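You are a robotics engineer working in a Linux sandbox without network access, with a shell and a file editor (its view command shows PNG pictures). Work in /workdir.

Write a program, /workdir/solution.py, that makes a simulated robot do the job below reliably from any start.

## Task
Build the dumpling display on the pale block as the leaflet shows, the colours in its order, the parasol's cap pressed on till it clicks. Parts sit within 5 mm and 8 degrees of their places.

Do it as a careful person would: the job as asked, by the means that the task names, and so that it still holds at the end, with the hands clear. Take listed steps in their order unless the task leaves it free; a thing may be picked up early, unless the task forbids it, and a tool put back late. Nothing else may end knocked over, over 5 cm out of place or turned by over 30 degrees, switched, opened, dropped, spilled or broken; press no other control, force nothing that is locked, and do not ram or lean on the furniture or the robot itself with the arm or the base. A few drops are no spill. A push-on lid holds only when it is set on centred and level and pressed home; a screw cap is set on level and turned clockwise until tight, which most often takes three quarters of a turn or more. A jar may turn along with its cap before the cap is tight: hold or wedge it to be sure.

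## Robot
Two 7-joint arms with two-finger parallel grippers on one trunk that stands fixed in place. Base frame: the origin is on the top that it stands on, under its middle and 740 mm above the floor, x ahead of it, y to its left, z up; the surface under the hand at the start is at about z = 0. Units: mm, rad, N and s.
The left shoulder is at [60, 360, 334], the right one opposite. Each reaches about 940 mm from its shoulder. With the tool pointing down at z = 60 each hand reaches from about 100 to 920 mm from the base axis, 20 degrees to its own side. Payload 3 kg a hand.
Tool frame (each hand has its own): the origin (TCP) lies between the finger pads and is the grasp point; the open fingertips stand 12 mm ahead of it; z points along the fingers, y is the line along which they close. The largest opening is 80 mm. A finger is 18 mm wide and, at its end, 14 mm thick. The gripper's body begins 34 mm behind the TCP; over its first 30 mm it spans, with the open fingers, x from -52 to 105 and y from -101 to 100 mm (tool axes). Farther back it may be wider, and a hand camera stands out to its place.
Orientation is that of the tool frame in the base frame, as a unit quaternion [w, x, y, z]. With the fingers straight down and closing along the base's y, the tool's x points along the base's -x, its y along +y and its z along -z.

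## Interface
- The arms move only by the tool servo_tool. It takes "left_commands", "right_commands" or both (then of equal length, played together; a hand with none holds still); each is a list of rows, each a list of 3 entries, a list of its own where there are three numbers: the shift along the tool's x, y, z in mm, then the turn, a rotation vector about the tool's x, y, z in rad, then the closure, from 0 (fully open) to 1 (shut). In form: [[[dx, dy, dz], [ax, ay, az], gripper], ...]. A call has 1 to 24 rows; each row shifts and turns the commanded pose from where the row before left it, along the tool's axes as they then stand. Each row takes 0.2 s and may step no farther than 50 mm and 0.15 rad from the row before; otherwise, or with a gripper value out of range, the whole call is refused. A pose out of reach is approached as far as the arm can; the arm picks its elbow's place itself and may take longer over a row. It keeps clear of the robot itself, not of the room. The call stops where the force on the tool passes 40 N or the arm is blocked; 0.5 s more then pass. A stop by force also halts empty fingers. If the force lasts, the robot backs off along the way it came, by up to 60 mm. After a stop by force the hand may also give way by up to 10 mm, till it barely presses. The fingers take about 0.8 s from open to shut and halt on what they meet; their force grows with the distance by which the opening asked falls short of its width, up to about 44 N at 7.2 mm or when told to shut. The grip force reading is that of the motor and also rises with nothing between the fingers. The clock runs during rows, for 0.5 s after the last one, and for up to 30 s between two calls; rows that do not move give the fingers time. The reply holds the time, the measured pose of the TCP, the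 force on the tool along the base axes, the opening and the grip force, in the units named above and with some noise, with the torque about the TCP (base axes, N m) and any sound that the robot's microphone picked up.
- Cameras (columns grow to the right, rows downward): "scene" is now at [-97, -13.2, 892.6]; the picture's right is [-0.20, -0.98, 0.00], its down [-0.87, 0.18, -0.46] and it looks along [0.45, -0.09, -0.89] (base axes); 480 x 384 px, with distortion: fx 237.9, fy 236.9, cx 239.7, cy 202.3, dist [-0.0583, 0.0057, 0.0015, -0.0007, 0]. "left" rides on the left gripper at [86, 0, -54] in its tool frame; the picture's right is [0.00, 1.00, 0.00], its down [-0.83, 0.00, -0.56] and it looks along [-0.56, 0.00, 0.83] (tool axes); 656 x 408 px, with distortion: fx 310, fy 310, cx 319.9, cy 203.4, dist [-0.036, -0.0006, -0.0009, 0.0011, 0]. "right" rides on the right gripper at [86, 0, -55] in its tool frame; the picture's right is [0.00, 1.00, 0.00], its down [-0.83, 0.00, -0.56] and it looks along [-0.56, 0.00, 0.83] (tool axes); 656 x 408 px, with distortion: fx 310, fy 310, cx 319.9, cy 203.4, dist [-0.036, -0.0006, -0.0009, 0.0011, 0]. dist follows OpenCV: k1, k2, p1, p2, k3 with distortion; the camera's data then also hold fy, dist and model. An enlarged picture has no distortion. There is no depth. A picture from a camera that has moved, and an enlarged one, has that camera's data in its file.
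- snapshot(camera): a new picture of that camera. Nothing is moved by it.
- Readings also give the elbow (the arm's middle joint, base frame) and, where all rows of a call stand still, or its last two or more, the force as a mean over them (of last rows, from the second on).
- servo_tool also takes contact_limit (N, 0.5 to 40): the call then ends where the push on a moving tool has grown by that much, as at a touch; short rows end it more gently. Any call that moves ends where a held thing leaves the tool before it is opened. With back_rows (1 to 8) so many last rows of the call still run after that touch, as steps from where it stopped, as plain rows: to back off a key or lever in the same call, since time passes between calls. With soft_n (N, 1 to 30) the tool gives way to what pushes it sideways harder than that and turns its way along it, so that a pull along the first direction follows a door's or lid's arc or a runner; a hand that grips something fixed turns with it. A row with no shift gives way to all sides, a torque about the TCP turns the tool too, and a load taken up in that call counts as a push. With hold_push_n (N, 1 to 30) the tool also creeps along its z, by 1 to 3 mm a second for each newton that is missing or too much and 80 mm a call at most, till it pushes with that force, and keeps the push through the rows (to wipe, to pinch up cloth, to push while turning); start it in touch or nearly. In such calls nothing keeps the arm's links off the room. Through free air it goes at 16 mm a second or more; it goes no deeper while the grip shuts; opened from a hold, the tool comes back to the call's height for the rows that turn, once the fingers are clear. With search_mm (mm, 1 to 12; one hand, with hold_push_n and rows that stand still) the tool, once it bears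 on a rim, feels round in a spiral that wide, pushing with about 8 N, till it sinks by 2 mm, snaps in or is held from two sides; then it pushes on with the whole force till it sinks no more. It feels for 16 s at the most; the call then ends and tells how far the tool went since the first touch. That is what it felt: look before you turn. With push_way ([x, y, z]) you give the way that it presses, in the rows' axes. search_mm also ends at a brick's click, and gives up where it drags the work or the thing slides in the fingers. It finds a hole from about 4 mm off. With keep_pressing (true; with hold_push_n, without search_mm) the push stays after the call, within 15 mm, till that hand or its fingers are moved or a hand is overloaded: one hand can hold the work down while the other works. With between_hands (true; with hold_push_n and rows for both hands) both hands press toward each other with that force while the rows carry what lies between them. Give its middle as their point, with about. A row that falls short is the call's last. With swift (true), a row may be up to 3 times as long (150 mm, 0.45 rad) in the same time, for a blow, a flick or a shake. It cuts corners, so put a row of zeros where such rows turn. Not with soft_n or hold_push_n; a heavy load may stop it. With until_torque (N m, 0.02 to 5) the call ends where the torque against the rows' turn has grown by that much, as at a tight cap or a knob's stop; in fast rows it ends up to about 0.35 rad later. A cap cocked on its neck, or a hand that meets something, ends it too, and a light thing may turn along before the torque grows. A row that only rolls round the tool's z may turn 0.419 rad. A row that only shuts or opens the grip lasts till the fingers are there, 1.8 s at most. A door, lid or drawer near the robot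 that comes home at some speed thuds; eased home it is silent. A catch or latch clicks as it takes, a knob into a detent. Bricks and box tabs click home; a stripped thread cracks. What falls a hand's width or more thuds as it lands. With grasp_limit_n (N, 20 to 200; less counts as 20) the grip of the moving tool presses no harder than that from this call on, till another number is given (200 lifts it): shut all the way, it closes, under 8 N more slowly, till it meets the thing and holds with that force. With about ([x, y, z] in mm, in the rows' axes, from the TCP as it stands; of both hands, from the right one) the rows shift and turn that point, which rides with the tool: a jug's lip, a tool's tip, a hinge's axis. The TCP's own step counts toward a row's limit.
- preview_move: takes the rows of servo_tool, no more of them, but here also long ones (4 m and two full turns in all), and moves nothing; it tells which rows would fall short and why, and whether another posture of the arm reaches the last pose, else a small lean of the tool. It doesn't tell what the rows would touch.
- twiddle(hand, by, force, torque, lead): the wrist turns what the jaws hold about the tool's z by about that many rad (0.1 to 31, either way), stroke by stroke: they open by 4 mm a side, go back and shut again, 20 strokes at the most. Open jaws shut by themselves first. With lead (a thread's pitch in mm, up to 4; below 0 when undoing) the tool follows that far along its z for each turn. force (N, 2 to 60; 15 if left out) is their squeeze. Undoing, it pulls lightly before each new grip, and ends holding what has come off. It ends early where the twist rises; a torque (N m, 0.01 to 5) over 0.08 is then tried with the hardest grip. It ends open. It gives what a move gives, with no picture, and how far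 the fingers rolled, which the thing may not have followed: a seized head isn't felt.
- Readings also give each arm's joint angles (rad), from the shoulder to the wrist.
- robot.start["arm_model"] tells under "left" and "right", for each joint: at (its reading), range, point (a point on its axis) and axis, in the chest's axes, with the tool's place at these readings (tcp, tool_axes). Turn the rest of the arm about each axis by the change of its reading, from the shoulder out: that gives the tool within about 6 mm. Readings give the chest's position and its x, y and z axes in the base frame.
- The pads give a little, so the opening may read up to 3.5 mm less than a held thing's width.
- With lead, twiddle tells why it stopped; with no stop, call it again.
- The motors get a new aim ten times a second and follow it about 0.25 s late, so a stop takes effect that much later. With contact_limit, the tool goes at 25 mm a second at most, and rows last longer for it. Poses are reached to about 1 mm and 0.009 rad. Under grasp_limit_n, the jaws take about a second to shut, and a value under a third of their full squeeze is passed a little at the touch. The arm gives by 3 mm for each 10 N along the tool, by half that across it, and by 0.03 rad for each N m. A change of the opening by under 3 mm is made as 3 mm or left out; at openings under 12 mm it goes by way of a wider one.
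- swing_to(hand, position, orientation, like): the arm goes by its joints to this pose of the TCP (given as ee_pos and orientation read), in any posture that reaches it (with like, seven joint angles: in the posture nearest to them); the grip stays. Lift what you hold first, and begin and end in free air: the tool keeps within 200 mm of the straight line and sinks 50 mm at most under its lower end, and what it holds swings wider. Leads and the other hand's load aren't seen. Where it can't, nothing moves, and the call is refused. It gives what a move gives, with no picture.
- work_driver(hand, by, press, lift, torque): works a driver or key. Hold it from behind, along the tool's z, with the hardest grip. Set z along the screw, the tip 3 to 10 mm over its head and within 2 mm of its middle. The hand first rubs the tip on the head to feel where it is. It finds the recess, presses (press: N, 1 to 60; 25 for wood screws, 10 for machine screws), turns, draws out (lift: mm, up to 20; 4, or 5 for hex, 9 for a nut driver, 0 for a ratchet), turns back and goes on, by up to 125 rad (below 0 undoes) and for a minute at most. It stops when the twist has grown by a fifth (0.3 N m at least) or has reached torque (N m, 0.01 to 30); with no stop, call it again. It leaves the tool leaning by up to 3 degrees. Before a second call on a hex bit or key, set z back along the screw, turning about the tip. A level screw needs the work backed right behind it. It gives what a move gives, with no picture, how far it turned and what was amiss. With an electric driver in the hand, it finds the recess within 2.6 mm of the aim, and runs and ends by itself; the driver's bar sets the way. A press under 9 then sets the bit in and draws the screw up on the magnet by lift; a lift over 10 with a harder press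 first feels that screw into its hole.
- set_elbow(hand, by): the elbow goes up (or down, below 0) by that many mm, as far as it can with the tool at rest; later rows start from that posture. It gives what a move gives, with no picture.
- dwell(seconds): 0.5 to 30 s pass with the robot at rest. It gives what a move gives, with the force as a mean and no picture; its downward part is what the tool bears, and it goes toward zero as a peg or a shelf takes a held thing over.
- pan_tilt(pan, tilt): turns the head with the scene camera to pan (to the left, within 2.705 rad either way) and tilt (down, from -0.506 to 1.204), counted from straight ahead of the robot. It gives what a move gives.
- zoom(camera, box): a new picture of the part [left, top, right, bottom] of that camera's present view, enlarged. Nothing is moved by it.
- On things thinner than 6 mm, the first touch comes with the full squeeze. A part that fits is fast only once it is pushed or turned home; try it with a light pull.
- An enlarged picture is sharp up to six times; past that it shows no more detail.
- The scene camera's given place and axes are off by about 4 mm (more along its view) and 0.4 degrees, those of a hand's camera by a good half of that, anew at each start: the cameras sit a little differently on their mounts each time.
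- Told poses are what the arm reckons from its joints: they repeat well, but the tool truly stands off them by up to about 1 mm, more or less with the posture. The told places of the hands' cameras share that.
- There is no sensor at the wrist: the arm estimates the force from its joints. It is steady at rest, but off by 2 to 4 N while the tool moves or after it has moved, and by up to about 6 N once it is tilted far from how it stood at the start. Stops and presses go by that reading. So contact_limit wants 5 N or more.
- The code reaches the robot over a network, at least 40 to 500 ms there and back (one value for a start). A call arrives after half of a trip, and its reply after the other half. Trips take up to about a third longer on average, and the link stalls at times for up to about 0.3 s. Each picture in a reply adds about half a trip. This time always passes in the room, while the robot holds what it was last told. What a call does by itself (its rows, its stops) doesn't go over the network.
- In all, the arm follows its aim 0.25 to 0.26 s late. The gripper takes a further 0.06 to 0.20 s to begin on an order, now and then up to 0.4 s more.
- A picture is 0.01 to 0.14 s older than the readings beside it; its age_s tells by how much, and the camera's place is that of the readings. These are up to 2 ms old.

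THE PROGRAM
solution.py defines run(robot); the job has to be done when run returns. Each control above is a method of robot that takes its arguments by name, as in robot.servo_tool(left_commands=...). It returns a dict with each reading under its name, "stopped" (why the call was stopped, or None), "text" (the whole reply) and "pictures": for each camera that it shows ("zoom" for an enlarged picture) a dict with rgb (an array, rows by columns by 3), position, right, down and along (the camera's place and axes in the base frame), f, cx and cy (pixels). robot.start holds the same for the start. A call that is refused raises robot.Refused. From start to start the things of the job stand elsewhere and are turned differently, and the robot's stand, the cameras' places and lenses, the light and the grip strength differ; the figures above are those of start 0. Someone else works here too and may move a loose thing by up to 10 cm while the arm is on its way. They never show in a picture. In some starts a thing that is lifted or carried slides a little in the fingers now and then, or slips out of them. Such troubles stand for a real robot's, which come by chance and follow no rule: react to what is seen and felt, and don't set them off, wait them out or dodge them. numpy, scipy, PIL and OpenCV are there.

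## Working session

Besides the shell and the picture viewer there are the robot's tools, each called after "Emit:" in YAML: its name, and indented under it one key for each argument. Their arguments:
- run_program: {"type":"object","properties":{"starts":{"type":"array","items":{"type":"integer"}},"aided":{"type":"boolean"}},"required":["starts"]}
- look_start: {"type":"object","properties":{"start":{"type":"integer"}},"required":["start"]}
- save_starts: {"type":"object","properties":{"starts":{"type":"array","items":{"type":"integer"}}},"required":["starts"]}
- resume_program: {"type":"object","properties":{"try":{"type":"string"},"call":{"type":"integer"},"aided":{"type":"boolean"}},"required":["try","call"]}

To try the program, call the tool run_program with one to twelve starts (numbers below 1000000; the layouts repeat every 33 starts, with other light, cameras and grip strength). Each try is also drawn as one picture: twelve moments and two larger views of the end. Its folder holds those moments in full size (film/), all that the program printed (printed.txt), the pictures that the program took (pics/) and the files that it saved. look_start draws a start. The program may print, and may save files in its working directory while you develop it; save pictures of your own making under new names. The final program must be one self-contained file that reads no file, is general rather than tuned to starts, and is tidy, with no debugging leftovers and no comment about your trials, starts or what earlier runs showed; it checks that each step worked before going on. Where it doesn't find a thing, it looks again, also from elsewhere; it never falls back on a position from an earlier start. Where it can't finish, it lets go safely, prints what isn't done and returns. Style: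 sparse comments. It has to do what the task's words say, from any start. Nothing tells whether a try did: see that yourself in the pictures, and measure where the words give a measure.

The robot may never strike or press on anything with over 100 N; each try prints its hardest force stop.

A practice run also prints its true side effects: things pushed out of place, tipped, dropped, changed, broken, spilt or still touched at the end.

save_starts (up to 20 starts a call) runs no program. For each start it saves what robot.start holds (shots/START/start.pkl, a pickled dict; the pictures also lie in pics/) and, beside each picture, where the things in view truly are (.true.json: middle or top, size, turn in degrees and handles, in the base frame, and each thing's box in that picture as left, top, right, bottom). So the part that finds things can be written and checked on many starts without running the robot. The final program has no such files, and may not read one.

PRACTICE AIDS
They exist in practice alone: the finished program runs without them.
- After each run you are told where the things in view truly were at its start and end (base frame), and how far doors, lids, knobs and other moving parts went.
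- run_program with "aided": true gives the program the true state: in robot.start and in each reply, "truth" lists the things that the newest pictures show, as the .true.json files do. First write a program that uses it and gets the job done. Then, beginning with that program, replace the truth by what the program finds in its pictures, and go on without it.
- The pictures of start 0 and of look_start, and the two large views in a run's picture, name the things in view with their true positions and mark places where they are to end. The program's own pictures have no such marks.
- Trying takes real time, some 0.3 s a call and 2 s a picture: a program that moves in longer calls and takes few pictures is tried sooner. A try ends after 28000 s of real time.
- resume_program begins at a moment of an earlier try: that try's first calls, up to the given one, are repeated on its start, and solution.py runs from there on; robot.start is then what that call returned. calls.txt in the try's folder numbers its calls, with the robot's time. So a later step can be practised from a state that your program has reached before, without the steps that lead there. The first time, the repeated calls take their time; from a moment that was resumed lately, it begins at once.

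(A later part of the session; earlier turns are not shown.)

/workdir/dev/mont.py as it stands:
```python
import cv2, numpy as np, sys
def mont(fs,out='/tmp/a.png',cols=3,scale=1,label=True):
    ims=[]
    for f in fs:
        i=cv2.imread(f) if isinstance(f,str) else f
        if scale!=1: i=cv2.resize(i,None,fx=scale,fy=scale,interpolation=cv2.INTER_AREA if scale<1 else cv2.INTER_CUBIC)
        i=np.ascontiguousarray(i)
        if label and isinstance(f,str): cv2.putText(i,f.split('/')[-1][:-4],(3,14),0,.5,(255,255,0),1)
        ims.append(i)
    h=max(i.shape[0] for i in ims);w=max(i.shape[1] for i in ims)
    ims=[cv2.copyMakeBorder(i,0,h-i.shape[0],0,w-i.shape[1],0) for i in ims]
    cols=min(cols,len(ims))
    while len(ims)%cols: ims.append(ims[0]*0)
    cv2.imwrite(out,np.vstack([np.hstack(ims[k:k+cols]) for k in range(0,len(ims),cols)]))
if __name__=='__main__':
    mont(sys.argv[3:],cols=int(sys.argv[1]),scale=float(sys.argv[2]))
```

Emit:
run_program:
  starts: [3]

```text
start 3: the program ran to its end; ended at 54 s after 55 calls; force stops 0; side effects: none; picture: runs/006_start3/film.png
truly, at the start (base frame, mm): bamboo stick middle [372.0, -378.0, 85.0], turned -81.0 degrees; bamboo stick middle [379.0, -422.0, 85.0], turned -81.0 degrees; bamboo stick middle [386.0, -467.0, 85.0], turned -81.0 degrees; bamboo stick middle [393.0, -511.0, 85.0], turned -81.0 degrees; green dumpling middle [281.0, 209.0, 18.0], turned -102.0 degrees; white dumpling middle [415.0, 245.0, 18.0], turned -102.0 degrees; pink dumpling middle [245.0, 343.0, 18.0], turned -102.0 degrees; brown dumpling middle [341.0, 197.0, 18.0], turned -102.0 degrees; yellow dumpling middle [305.0, 331.0, 18.0], turned -102.0 degrees; green dumpling middle [366.0,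 318.0, 18.0], turned -102.0 degrees; green dumpling middle [232.0, 282.0, 18.0], turned -102.0 degrees; white dumpling middle [354.0, 257.0, 18.0], turned -102.0 degrees; pink dumpling middle [402.0, 184.0, 18.0], turned -102.0 degrees; brown dumpling middle [220.0, 221.0, 18.0], turned -102.0 degrees; yellow dumpling middle [427.0, 306.0, 18.0], turned -102.0 degrees; green dumpling middle [293.0, 270.0, 18.0], turned -102.0 degrees
truly, at the end (base frame, mm): bamboo stick middle [372.0, -378.0, 85.0], turned -81.0 degrees; bamboo stick middle [379.0, -422.0, 85.0], turned -81.0 degrees; bamboo stick middle [386.0, -467.0, 85.0], turned -81.0 degrees; bamboo stick middle [393.0, -511.0, 85.0], turned -81.0 degrees; green dumpling middle [281.0, 209.0, 18.0], turned -102.0 degrees; white dumpling middle [415.0, 245.0, 18.0], turned -102.0 degrees; pink dumpling middle [245.0, 343.0, 18.0], turned -102.0 degrees; brown dumpling middle [341.0, 197.0, 18.0], turned -102.0 degrees; yellow dumpling middle [305.0, 331.0, 18.0], turned -102.0 degrees; green dumpling middle [366.0, 318.0, 18.0], turned -102.0 degrees; green dumpling middle [232.0, 282.0, 18.0], turned -102.0 degrees; white dumpling middle [354.0, 257.0, 18.0], turned -102.0 degrees; pink dumpling middle [402.0, 184.0, 18.0], turned -102.0 degrees; brown dumpling middle [220.0, 221.0, 18.0], turned -102.0 degrees; yellow dumpling middle [427.0, 306.0, 18.0], turned -102.0 degrees; green dumpling middle [293.0, 270.0, 18.0], turned -102.0 degrees
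8.4  159.6] [0.014 0.02  0.   ] [1.9, 0.4, -0.1] [0.265, -0.127, 0.38, 2.728, 0.089, 0.559, 0.565]
z5 31.5 [ 378.  -128.5  155.1] [0.014 0.02  0.   ] [1.4, 0.2, -0.5] [0.262, -0.113, 0.382, 2.728, 0.082, 0.545, 0.571]
z5 32.3 [ 378.1 -128.3  149.9] [0.014 0.02  0.   ] [1.9, 0.8, -0.5] [0.26, -0.098, 0.384, 2.73, 0.072, 0.527, 0.578]
z-10 33.8 [ 377.9 -128.8  159.9] [0.014 0.02  0.   ] [1.1, 0.3, -2.0] [0.265, -0.129, 0.38, 2.728, 0.091, 0.559, 0.564]
z-10 35.3 [ 377.6 -128.8  169.5] [0.014 0.02  0.   ] [1.5, -0.1, -1.2] [0.271, -0.161, 0.377, 2.724, 0.105, 0.592, 0.553]
z-10 36.9 [ 378.9 -128.3  180.1] [0.014 0.02  0.   ] [1.1, -0.2, -2.2] [0.274, -0.187, 0.372, 2.716, 0.115, 0.627, 0.546]
z10+tail 39.0 [ 377.7 -128.3  169.8] [0.014 0.02  0.   ] [2.2, 0.9, -0.8] [0.271, -0.159, 0.377, 2.723, 0.105, 0.593, 0.555]
z10+tail 41.2 [ 377.9 -128.2  160.2] [0.014 0.02  0.   ] [1.5, 0.9, -1.8] [0.265, -0.129, 0.38, 2.726, 0.089, 0.56, 0.565]
z10+tail 43.3 [ 377.9 -128.8  149.9] [0.014 0.02  0.   ] [2.5, -0.1, -1.0] [0.26, -0.098, 0.382, 2.731, 0.072, 0.525, 0.578]
z-30 44.1 [ 377.6 -128.2  179.9] [0.014 0.02  0.   ] [1.5, -0.1, -1.8] [0.274, -0.188, 0.374, 2.719, 0.117, 0.625, 0.546]
z-30 44.8 [ 379.1 -127.7  209.7] [0.014 0.02  0.   ] [1.2, 1.1, -1.6] [0.284, -0.265, 0.361, 2.693, 0.14, 0.724, 0.527]
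z-30 45.5 [ 379.3 -126.8  240.6] [0.014 0.018 0.   ] [1.7, -0.6, -1.9] [0.291, -0.335, 0.349, 2.662, 0.152, 0.824, 0.517]
z20 46.9 [ 378.8 -127.6  220.3] [0.014 0.018 0.   ] [1.4, 0.0, -0.7] [0.286, -0.291, 0.356, 2.683, 0.145, 0.761, 0.522]
z20 48.2 [ 379.1 -128.5  200.1] [0.014 0.018 0.   ] [2.1, 0.0, -1.3] [0.279, -0.241, 0.365, 2.702, 0.133, 0.695, 0.531]
z20 49.6 [ 378.  -128.3  180. ] [0.014 0.018 0.   ] [2.3, 1.3, -0.9] [0.274, -0.188, 0.375, 2.717, 0.117, 0.628, 0.546]
y30 50.3 [377.8 -98.1 179. ] [0.018 0.02  0.   ] [1.9, -0.7, -1.5] [0.286, -0.133, 0.415, 2.66, 0.089, 0.632, 0.625]
y30 51.1 [378.2 -67.9 179.3] [0.018 0.02  0.002] [1.3, 1.1, -1.3] [0.3, -0.077, 0.449, 2.597, 0.058, 0.641, 0.702]
y30 51.8 [378.  -38.  178.6] [0.018 0.02  0.   ] [-0.5, 0.5, -1.3] [0.318, -0.014, 0.475, 2.531, 0.014, 0.649, 0.782]
y-30 52.5 [377.9 -68.5 179.3] [0.012 0.02  0.   ] [1.6, 1.5, -1.5] [0.3, -0.079, 0.449, 2.601, 0.063, 0.635, 0.695]
y-30 53.3 [377.7 -98.1 179.9] [0.012 0.02  0.   ] [0.2, 0.6, -0.9] [0.286, -0.136, 0.415, 2.662, 0.098, 0.628, 0.616]
y-30 54.0 [ 377.8 -128.7  180.1] [0.012 0.02  0.   ] [0.9, 0.2, -1.0] [0.272, -0.19, 0.375, 2.719, 0.122, 0.625, 0.541]
```

```bash
cd /workdir; cat $(ls -d runs/* | tail -1)/printed.txt
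```

```text
right t 2.0 real 2.0 err [-0.7  0.8 -0.2] [-0.002  0.004 -0.002] None [] w 79.9 F [1.9, -0.4, -0.3]
right t 3.1 real 1.1 err [0.3 0.1 0. ] [0. 0. 0.] None [] w 79.9 F [2.1, 0.0, -0.4]
zero 3.8 [ 380.2 -130.1  180.1] [0. 0. 0.] [2.6, 0.4, -0.8] [0.274, -0.195, 0.368, 2.731, 0.124, 0.595, 0.534]
zero 4.6 [ 380.2 -130.1  180.1] [0. 0. 0.] [2.4, 0.0, -0.7] [0.274, -0.195, 0.368, 2.731, 0.124, 0.595, 0.534]
zero 5.3 [ 380.2 -130.1  180.1] [0. 0. 0.] [2.4, 0.1, -0.7] [0.274, -0.195, 0.368, 2.731, 0.124, 0.595, 0.532]
zero8 7.5 [ 380.2 -130.1  180.1] [0. 0. 0.] [2.5, 0.3, -0.7] [0.274, -0.195, 0.368, 2.731, 0.124, 0.595, 0.534]
[380.2, -130.1, 180.1] [0.0, 0.0, 1.0, 0.0]
x.3 10.8 [ 380.2 -130.1  180.1] [0. 0. 0.] [2.2, 0.5, -0.8] [0.274, -0.195, 0.368, 2.731, 0.124, 0.595, 0.534]
x.3 11.5 [ 379.  -129.9  180.4] [ 0.    -0.002  0.   ] [1.9, -0.4, -1.0] [0.276, -0.199, 0.368, 2.735, 0.126, 0.595, 0.534]
x.3 12.2 [ 379.  -130.   180.3] [0. 0. 0.] [1.8, -0.6, -1.0] [0.276, -0.199, 0.368, 2.735, 0.126, 0.595, 0.534]
x.3 13.0 [ 379.  -130.   180.3] [0. 0. 0.] [1.7, -0.4, -1.4] [0.276, -0.199, 0.368, 2.735, 0.126, 0.595, 0.534]
x.3 13.7 [ 378.4 -129.5  180.1] [ 0.    -0.002  0.   ] [1.4, -0.8, -1.2] [0.278, -0.201, 0.37, 2.737, 0.127, 0.595, 0.534]
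x.3 14.5 [ 378.8 -129.7  180. ] [0. 0. 0.] [1.1, -0.6, -1.3] [0.278, -0.199, 0.37, 2.735, 0.127, 0.595, 0.534]
y.3 15.2 [ 378.8 -129.7  180. ] [0. 0. 0.] [1.1, -0.9, -1.1] [0.278, -0.199, 0.37, 2.735, 0.127, 0.595, 0.534]
y.3 15.9 [ 378.8 -129.7  180. ] [0. 0. 0.] [1.3, -0.7, -1.1] [0.278, -0.199, 0.37, 2.735, 0.127, 0.595, 0.534]
y.3 16.7 [ 377.9 -128.9  180.2] [0. 0. 0.] [1.0, -0.7, -1.0] [0.279, -0.199, 0.372, 2.735, 0.127, 0.595, 0.538]
y.3 17.4 [ 378.2 -129.4  180.1] [0. 0. 0.] [1.0, -0.8, -1.4] [0.278, -0.199, 0.37, 2.735, 0.127, 0.595, 0.536]
y.3 18.2 [ 378.3 -128.3  180.1] [0. 0. 0.] [1.1, -1.0, -1.6] [0.278, -0.197, 0.372, 2.733, 0.126, 0.595, 0.539]
y.3 18.9 [ 378.3 -128.3  180.2] [0. 0. 0.] [1.0, -0.7, -1.4] [0.278, -0.197, 0.372, 2.733, 0.127, 0.595, 0.538]
ry 19.6 [ 378.3 -128.4  180.1] [-0.002  0.008  0.   ] [1.6, -0.5, -1.8] [0.279, -0.194, 0.368, 2.73, 0.134, 0.604, 0.531]
ry 20.4 [ 378.5 -128.3  180.2] [-0.002  0.008  0.   ] [1.6, -0.6, -1.9] [0.279, -0.194, 0.368, 2.728, 0.133, 0.604, 0.531]
ry 21.1 [ 378.4 -128.3  180.2] [-0.002  0.008  0.   ] [1.6, -0.9, -1.9] [0.279, -0.194, 0.368, 2.728, 0.133, 0.604, 0.531]
ry 21.9 [ 378.5 -128.4  180.1] [-0.004  0.018  0.   ] [1.3, -0.4, -1.1] [0.279, -0.19, 0.365, 2.724, 0.14, 0.613, 0.524]
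ry 22.6 [ 378.5 -128.4  180.2] [-0.004  0.018  0.   ] [1.5, -0.6, -1.2] [0.279, -0.192, 0.365, 2.724, 0.14, 0.613, 0.524]
ry 23.4 [ 378.5 -128.4  180.1] [-0.004  0.018  0.   ] [1.6, -0.7, -1.4] [0.279, -0.192, 0.365, 2.724, 0.14, 0.613, 0.524]
rx 24.1 [ 378.5 -128.4  180.1] [-0.004  0.018  0.   ] [1.3, -0.8, -1.1] [0.279, -0.192, 0.365, 2.724, 0.14, 0.613, 0.524]
rx 24.8 [ 378.6 -128.3  180.1] [0.006 0.018 0.   ] [1.4, -0.7, -0.9] [0.276, -0.188, 0.37, 2.719, 0.127, 0.62, 0.536]
rx 25.6 [ 378.5 -128.3  180.1] [0.006 0.018 0.   ] [1.3, -0.7, -1.0] [0.278, -0.188, 0.37, 2.719, 0.127, 0.62, 0.536]
rx 26.3 [ 378.5 -128.3  180.1] [0.006 0.018 0.   ] [1.4, -0.7, -0.8] [0.278, -0.188, 0.37, 2.719, 0.127, 0.62, 0.536]
rx 27.1 [ 378.6 -128.2  180.1] [0.014 0.02  0.   ] [1.3, -0.6, -1.1] [0.274, -0.187, 0.374, 2.716, 0.115, 0.627, 0.546]
rx 27.8 [ 378.5 -128.2  180. ] [0.014 0.02  0.   ] [1.3, -0.6, -1.2] [0.274, -0.187, 0.374, 2.716, 0.115, 0.627, 0.546]
z5 28.6 [ 378.4 -128.3  175.6] [0.014 0.02  0.   ] [1.6, -0.1, -1.9] [0.272, -0.175, 0.375, 2.717, 0.11, 0.613, 0.55]
z5 29.3 [ 377.6 -128.   170.1] [0.014 0.02  0.   ] [2.4, 0.6, -0.3] [0.271, -0.159, 0.377, 2.723, 0.105, 0.593, 0.555]
z5 30.0 [ 378.  -129.1  164.9] [0.014 0.02  0.   ] [2.2, 0.8, -0.8] [0.267, -0.145, 0.379, 2.726, 0.098, 0.578, 0.559]
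z5 30.8 [ 378.1 -128.4  159.6] [0.014 0.02  0.   ] [1.9, 0.4, -0.1] [0.265, -0.127, 0.38, 2.728, 0.089, 0.559, 0.565]
z5 31.5 [ 378.  -128.5  155.1] [0.014 0.02  0.   ] [1.4, 0.2, -0.5] [0.262, -0.113, 0.382, 2.728, 0.082, 0.545, 0.571]
z5 32.3 [ 378.1 -128.3  149.9] [0.014 0.02  0.   ] [1.9, 0.8, -0.5] [0.26, -0.098, 0.384, 2.73, 0.072, 0.527, 0.578]
z-10 33.8 [ 377.9 -128.8  159.9] [0.014 0.02  0.   ] [1.1, 0.3, -2.0] [0.265, -0.129, 0.38, 2.728, 0.091, 0.559, 0.564]
z-10 35.3 [ 377.6 -128.8  169.5] [0.014 0.02  0.   ] [1.5, -0.1, -1.2] [0.271, -0.161, 0.377, 2.724, 0.105, 0.592, 0.553]
z-10 36.9 [ 378.9 -128.3  180.1] [0.014 0.02  0.   ] [1.1, -0.2, -2.2] [0.274, -0.187, 0.372, 2.716, 0.115, 0.627, 0.546]
z10+tail 39.0 [ 377.7 -128.3  169.8] [0.014 0.02  0.   ] [2.2, 0.9, -0.8] [0.271, -0.159, 0.377, 2.723, 0.105, 0.593, 0.555]
z10+tail 41.2 [ 377.9 -128.2  160.2] [0.014 0.02  0.   ] [1.5, 0.9, -1.8] [0.265, -0.129, 0.38, 2.726, 0.089, 0.56, 0.565]
z10+tail 43.3 [ 377.9 -128.8  149.9] [0.014 0.02  0.   ] [2.5, -0.1, -1.0] [0.26, -0.098, 0.382, 2.731, 0.072, 0.525, 0.578]
z-30 44.1 [ 377.6 -128.2  179.9] [0.014 0.02  0.   ] [1.5, -0.1, -1.8] [0.274, -0.188, 0.374, 2.719, 0.117, 0.625, 0.546]
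z-30 44.8 [ 379.1 -127.7  209.7] [0.014 0.02  0.   ] [1.2, 1.1, -1.6] [0.284, -0.265, 0.361, 2.693, 0.14, 0.724, 0.527]
z-30 45.5 [ 379.3 -126.8  240.6] [0.014 0.018 0.   ] [1.7, -0.6, -1.9] [0.291, -0.335, 0.349, 2.662, 0.152, 0.824, 0.517]
z20 46.9 [ 378.8 -127.6  220.3] [0.014 0.018 0.   ] [1.4, 0.0, -0.7] [0.286, -0.291, 0.356, 2.683, 0.145, 0.761, 0.522]
z20 48.2 [ 379.1 -128.5  200.1] [0.014 0.018 0.   ] [2.1, 0.0, -1.3] [0.279, -0.241, 0.365, 2.702, 0.133, 0.695, 0.531]
z20 49.6 [ 378.  -128.3  180. ] [0.014 0.018 0.   ] [2.3, 1.3, -0.9] [0.274, -0.188, 0.375, 2.717, 0.117, 0.628, 0.546]
y30 50.3 [377.8 -98.1 179. ] [0.018 0.02  0.   ] [1.9, -0.7, -1.5] [0.286, -0.133, 0.415, 2.66, 0.089, 0.632, 0.625]
y30 51.1 [378.2 -67.9 179.3] [0.018 0.02  0.002] [1.3, 1.1, -1.3] [0.3, -0.077, 0.449, 2.597, 0.058, 0.641, 0.702]
y30 51.8 [378.  -38.  178.6] [0.018 0.02  0.   ] [-0.5, 0.5, -1.3] [0.318, -0.014, 0.475, 2.531, 0.014, 0.649, 0.782]
y-30 52.5 [377.9 -68.5 179.3] [0.012 0.02  0.   ] [1.6, 1.5, -1.5] [0.3, -0.079, 0.449, 2.601, 0.063, 0.635, 0.695]
y-30 53.3 [377.7 -98.1 179.9] [0.012 0.02  0.   ] [0.2, 0.6, -0.9] [0.286, -0.136, 0.415, 2.662, 0.098, 0.628, 0.616]
y-30 54.0 [ 377.8 -128.7  180.1] [0.012 0.02  0.   ] [0.9, 0.2, -1.0] [0.272, -0.19, 0.375, 2.719, 0.122, 0.625, 0.541]
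```

```bash
cd /workdir; cat > dev/base0.py <<'E'
import numpy as np, cv2, time, pickle
from scipy.spatial.transform import Rotation as Rot
def quatR(q): return Rot.from_quat([q[1],q[2],q[3],q[0]]).as_matrix()
DOWN=np.diag([-1.,1,-1])
def ori(yaw=0,lean=0,roll=0):
    return Rot.from_euler('z',yaw,degrees=True).as_matrix()@DOWN@Rot.from_euler('y',-lean,degrees=True).as_matrix()@Rot.from_euler('x',roll,degrees=True).as_matrix()
CAMP=np.array([86,0,-54.5]);CAMA=np.array([-.563,0,.826])
def view(target,dist,yaw,lean,roll=0):
    R=ori(yaw,lean,roll); return np.array(target)-R@(CAMP+CAMA*dist),R
LOG=[]
class Arm:
    def __init__(s,robot,side):
        s.robot=robot;s.side=side;s.g=0;s.read(robot.start);s.cp,s.cR=s.p,s.R;s.pic=robot.start.get('pictures',{}).get(side)
    def read(s,r):
        s.r=r
        s.p=np.array(r[s.side+'_ee_pos']);s.R=quatR(r[s.side+'_orientation'])
    def go(s,p=None,R=None,g=None,step=45,tail=0,**kw):
        p=s.cp if p is None else np.array(p,float)
        R=s.cR if R is None else R
        if g is not None: s.g=g
        w=Rot.from_matrix(s.cR.T@R).as_rotvec()
        n=max(1,int(np.ceil(max(np.linalg.norm(p-s.cp)/step,np.linalg.norm(w)/.14))))
        rows=[];Rc=s.cR.copy()
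        for i in range(n):
            rows.append([(Rc.T@(p-s.cp)/n).tolist(),(w/n).tolist(),s.g]);Rc=Rc@Rot.from_rotvec(w/n).as_matrix()
        rows+=[[[0,0,0],[0,0,0],s.g]]*tail
        for i in range(0,len(rows),24):
            t=time.time()
            r=s.robot.servo_tool(**{s.side+'_commands':rows[i:i+24]},**kw)
        s.read(r); s.cp,s.cR=p,R
        if r['stopped']: s.cp,s.cR=s.p,s.R; print(r['text'])
        print(s.side,'t',r['t'],'p',s.p,'err',np.round(s.p-p,1),np.round(Rot.from_matrix(s.R.T@R).as_rotvec(),4),r['stopped'],'w',r[s.side+'_gripper_width'],'F',r[s.side+'_contact_force'])
        return r
    def snap(s,tag=''):
        s.pic=s.robot.snapshot(camera=s.side)['pictures'][s.side]
        LOG.append(dict(tag=tag,side=s.side,pic=s.pic,r=s.r)); return s.pic
    def zoom(s,P,k,tag=''):
        Rc=s.R@np.array([[0,1,0],[-.826,0,-.563],[-.563,0,.826]]).T
        v=Rc.T@(np.array(P)-s.p-s.R@CAMP); u=v[:2]/v[2]; u=u*(1-.036*u@u)*310+[320,203.4]
        w,h=328/k,204/k
        u=np.clip(u,[w,h],[656-w,408-h])
        pic=s.robot.zoom(camera=s.side,box=[int(u[0]-w),int(u[1]-h),int(u[0]+w),int(u[1]+h)])['pictures']['zoom']
        LOG.append(dict(tag=tag,side=s.side,pic=pic,r=s.r)); return pic
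def save(): pickle.dump(LOG,open('log.pkl','wb'))
E
cat dev/base0.py > solution.py; cat >> solution.py <<'E'
def run(robot):
    L=Arm(robot,'left');R=Arm(robot,'right')
    B=np.array([372,-90,30])
    R.go([400,-130,300],ori(0))
    for yaw,lean,d in ((0,-34,280),(0,-10,230),(50,-20,250),(-50,-20,250),(-90,-10,250),(90,-10,250),(0,20,230)):
        R.go(*view(B,d,yaw,lean)); R.snap('block'); R.zoom(B,2.5,'blockz')
    R.go([330,-130,280],ori(0))
    for g in (0,.5,1):
        R.go(g=g,tail=4); R.zoom(R.p,2,'fing')
    R.go(g=0)
    K=np.array([400,-445,90])
    R.go([330,-430,300],ori(0))
    R.go(*view(K,290,9,10)); R.snap('rack'); R.zoom(K,2,'rackz')
    R.go([400,-430,330],ori(0))
    R.go(*view(K,300,9,-34)); R.snap('rack'); R.zoom(K-[0,0,60],2.5,'rackz')
    R.go([300,-300,330],ori(0))
    R.go([300,-500,330],ori(0))
    L.go([330,100,300],ori(-45,10))
    L.go(*view([390,-420,120],260,-81,50)); L.snap('rackside'); L.zoom([400,-420,180],3,'rs');L.zoom([400,-420,80],3,'rs'); L.zoom(R.p,2,'hand')
    robot.zoom(camera='scene',box=[180,130,330,250])
    L.go([330,50,250],ori(-81,20))
    C=np.array([255,-75,15])
    L.go(*view(C,200,-90,20)); L.snap('canopy'); L.zoom(C,2.5,'cz'); L.zoom([290,-215,5],6,'cap')
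    L.go(*view(C,200,-90,-34)); L.snap('canopy'); L.zoom(C,2.5,'cz')
    C=[290,-215,5]
    L.go(*view(C,200,-60,-14)); L.snap('cap'); L.zoom(C,4,'cz')
    save()
E
```

```text
(no output)
```

Emit:
run_program:
  starts: [3]

```text
start 3: the program ran to its end; ended at 54 s after 58 calls; force stops 0; side effects: pressed on wallx+ with the arm or base; picture: runs/007_start3/film.png
truly, at the start (base frame, mm): bamboo stick middle [372.0, -378.0, 85.0], turned -81.0 degrees; bamboo stick middle [379.0, -422.0, 85.0], turned -81.0 degrees; bamboo stick middle [386.0, -467.0, 85.0], turned -81.0 degrees; bamboo stick middle [393.0, -511.0, 85.0], turned -81.0 degrees; green dumpling middle [281.0, 209.0, 18.0], turned -102.0 degrees; white dumpling middle [415.0, 245.0, 18.0], turned -102.0 degrees; pink dumpling middle [245.0, 343.0, 18.0], turned -102.0 degrees; brown dumpling middle [341.0, 197.0, 18.0], turned -102.0 degrees; yellow dumpling middle [305.0, 331.0, 18.0], turned -102.0 degrees; green dumpling middle [366.0, 318.0, 18.0], turned -102.0 degrees; green dumpling middle [232.0, 282.0, 18.0], turned -102.0 degrees; white dumpling middle [354.0, 257.0, 18.0], turned -102.0 degrees; pink dumpling middle [402.0, 184.0, 18.0], turned -102.0 degrees; brown dumpling middle [220.0, 221.0, 18.0], turned -102.0 degrees; yellow dumpling middle [427.0, 306.0, 18.0], turned -102.0 degrees; green dumpling middle [293.0, 270.0, 18.0], turned -102.0 degrees
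truly, at the end (base frame, mm): bamboo stick middle [372.0, -378.0, 85.0], turned -81.0 degrees; bamboo stick middle [379.0, -422.0, 85.0], turned -81.0 degrees; bamboo stick middle [386.0, -467.0, 85.0], turned -81.0 degrees; bamboo stick middle [393.0, -511.0, 85.0], turned -81.0 degrees; green dumpling middle [281.0, 209.0, 18.0], turned -102.0 degrees; white dumpling middle [415.0, 245.0, 18.0], turned -102.0 degrees; brown dumpling middle [341.0, 197.0, 18.0], turned -102.0 degrees; pink dumpling middle [402.0, 184.0, 18.0], turned -102.0 degrees; brown dumpling middle [220.0, 221.0, 18.0], turned -102.0 degrees; blue sign middle [440.0, -388.0, 63.0], turned -81.0 degrees; parasol pole middle [454.0, -479.0, 102.0], turned -81.0 degrees; parasol canopy middle [230.0, -71.0, 19.0], turned -83.0 degrees; parasol cap middle [260.0, -209.0, 8.0], turned -91.0 degrees; display block middle [360.0, -95.0, 16.0], turned -90.0 degrees; display leaflet middle [601.0, -83.0, 133.0], turned -89.0 degrees; stick holder middle [415.0, -437.0, 16.0], turned -81.0 degrees
head pan, tilt: [-0.15, 1.063]
hardest press of base, trunk or arm so far: 302 N
stops so far: 2
stopped in row 4 (right hand): the arm was blocked; the commanded pose is now the measured one
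right t 38.2 p [ 371.6 -454.8  291.4] err [-67.3 -16.   -5.2] [ 0.0569  0.4427 -0.076 ] stopped in row 4 (right hand): the arm was blocked; the commanded pose is now the measured one w 79.9 F [-2.3, -1.9, -0.4]
right t 39.7 p [ 299.9 -300.7  329.3] err [-0.1 -0.7 -0.7] [-0.006  0.002 -0.004] None w 79.9 F [1.6, -0.7, -1.5]
t: 42.1
left_ee_pos: [590.8, 258.4, 338.5]
left_orientation: [0.0, 0.0, 1.0, 0.0]
left_contact_force: [0.7, 0.3, 0.1]
left_wrist_torque: [-0.11, -0.18, 0.2]
left_gripper_width: 79.9
left_grip_force: 0.0
left_joint angles: [0.117, -0.026, 0.072, 2.082, 0.002, 1.086, 0.188]
left_elbow: [133.2, 345.0, 651.8]
right_ee_pos: [298.7, -344.6, 327.3]
right_orientation: [-0.003, -0.001, 1.0, 0.001]
right_contact_force: [1.5, 0.4, -1.1]
right_wrist_torque: [-0.04, 0.13, 0.0]
right_gripper_width: 79.9
right_grip_force: 0.1
right_joint angles: [0.738, -1.257, -0.559, 2.88, -0.524, 1.485, 0.599]
right_elbow: [-117.0, -580.1, 498.1]
right joints allow a turn about the tool's z of: [2.618, -4.712]
the right forearm leant on something, up to 152 N
chest position: [-0.0, -0.0, 334.2]
chest axes: [[1.0, 0.0, 0.0], [0.0, 1.0, 0.0], [0.0, 0.0, 1.0]]
head pan, tilt: [-0.15, 1.063]
hardest press of base, trunk or arm so far: 302 N
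stops so far: 3
stopped in row 3 (right hand): the arm was blocked (forearm on something outside); the commanded pose is now the measured one
right t 42.1 p [ 298.7 -344.6  327.3] err [ -1.3 155.4  -2.7] [ 0.002 -0.006  0.002] stopped in row 3 (right hand): the arm was blocked (forearm on something outside); the commanded pose is now the measured one w 79.9 F [1.5, 0.4, -1.1]
left t 44.1 p [328.8 100.  299.7] err [-1.2  0.  -0.3] [ 0.0044  0.0036 -0.0002] None w 79.9 F [1.6, 2.0, 1.0]
left t 46.7 p [ 363.9 -260.6  176.2] err [-0.8 -0.2 -0.6] [ 0.0023 -0.0014  0.0043] None w 79.9 F [0.6, 2.2, 1.0]
left t 49.4 p [329.4  50.2 249. ] err [-0.6  0.2 -1. ] [-0.0025  0.0001  0.0044] None w 79.9 F [2.2, 0.2, 0.0]
left t 50.8 p [254.  -12.2 109.7] err [-1.  -0.1 -0.2] [-0.0011 -0.0009  0.0016] None w 79.9 F [1.5, 2.2, 0.7]
left t 53.2 p [ 254.9 -106.5  121.2] err [-0.1  8.4 -0.4] [-0.0039  0.0757  0.0032] None w 79.9 F [-1.0, 1.7, -1.6]
left t 54.1 p [ 254.8 -106.5  121.2] err [-35.7 109.3   2.4] [ 0.192  -0.2677 -0.4836] None w 79.9 F [-1.2, 1.7, -1.5]
```

```bash
cd /workdir; D=$(ls -d runs/* | tail -1); ls $D; ls; python3 dev/mont.py 4 0.75 $(ls $D/pics/*.png | grep -v 000_ | head -17); cp /tmp/a.png /tmp/b.png;  python3 dev/mont.py 3 1 $(ls $D/pics/*.png | grep -v 000_ | tail -n +18)
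```

```text
calls.txt
film
film.png
log.pkl
pics
printed.txt
solution.py
dev
pics
runs
shots
solution.py
start0
```

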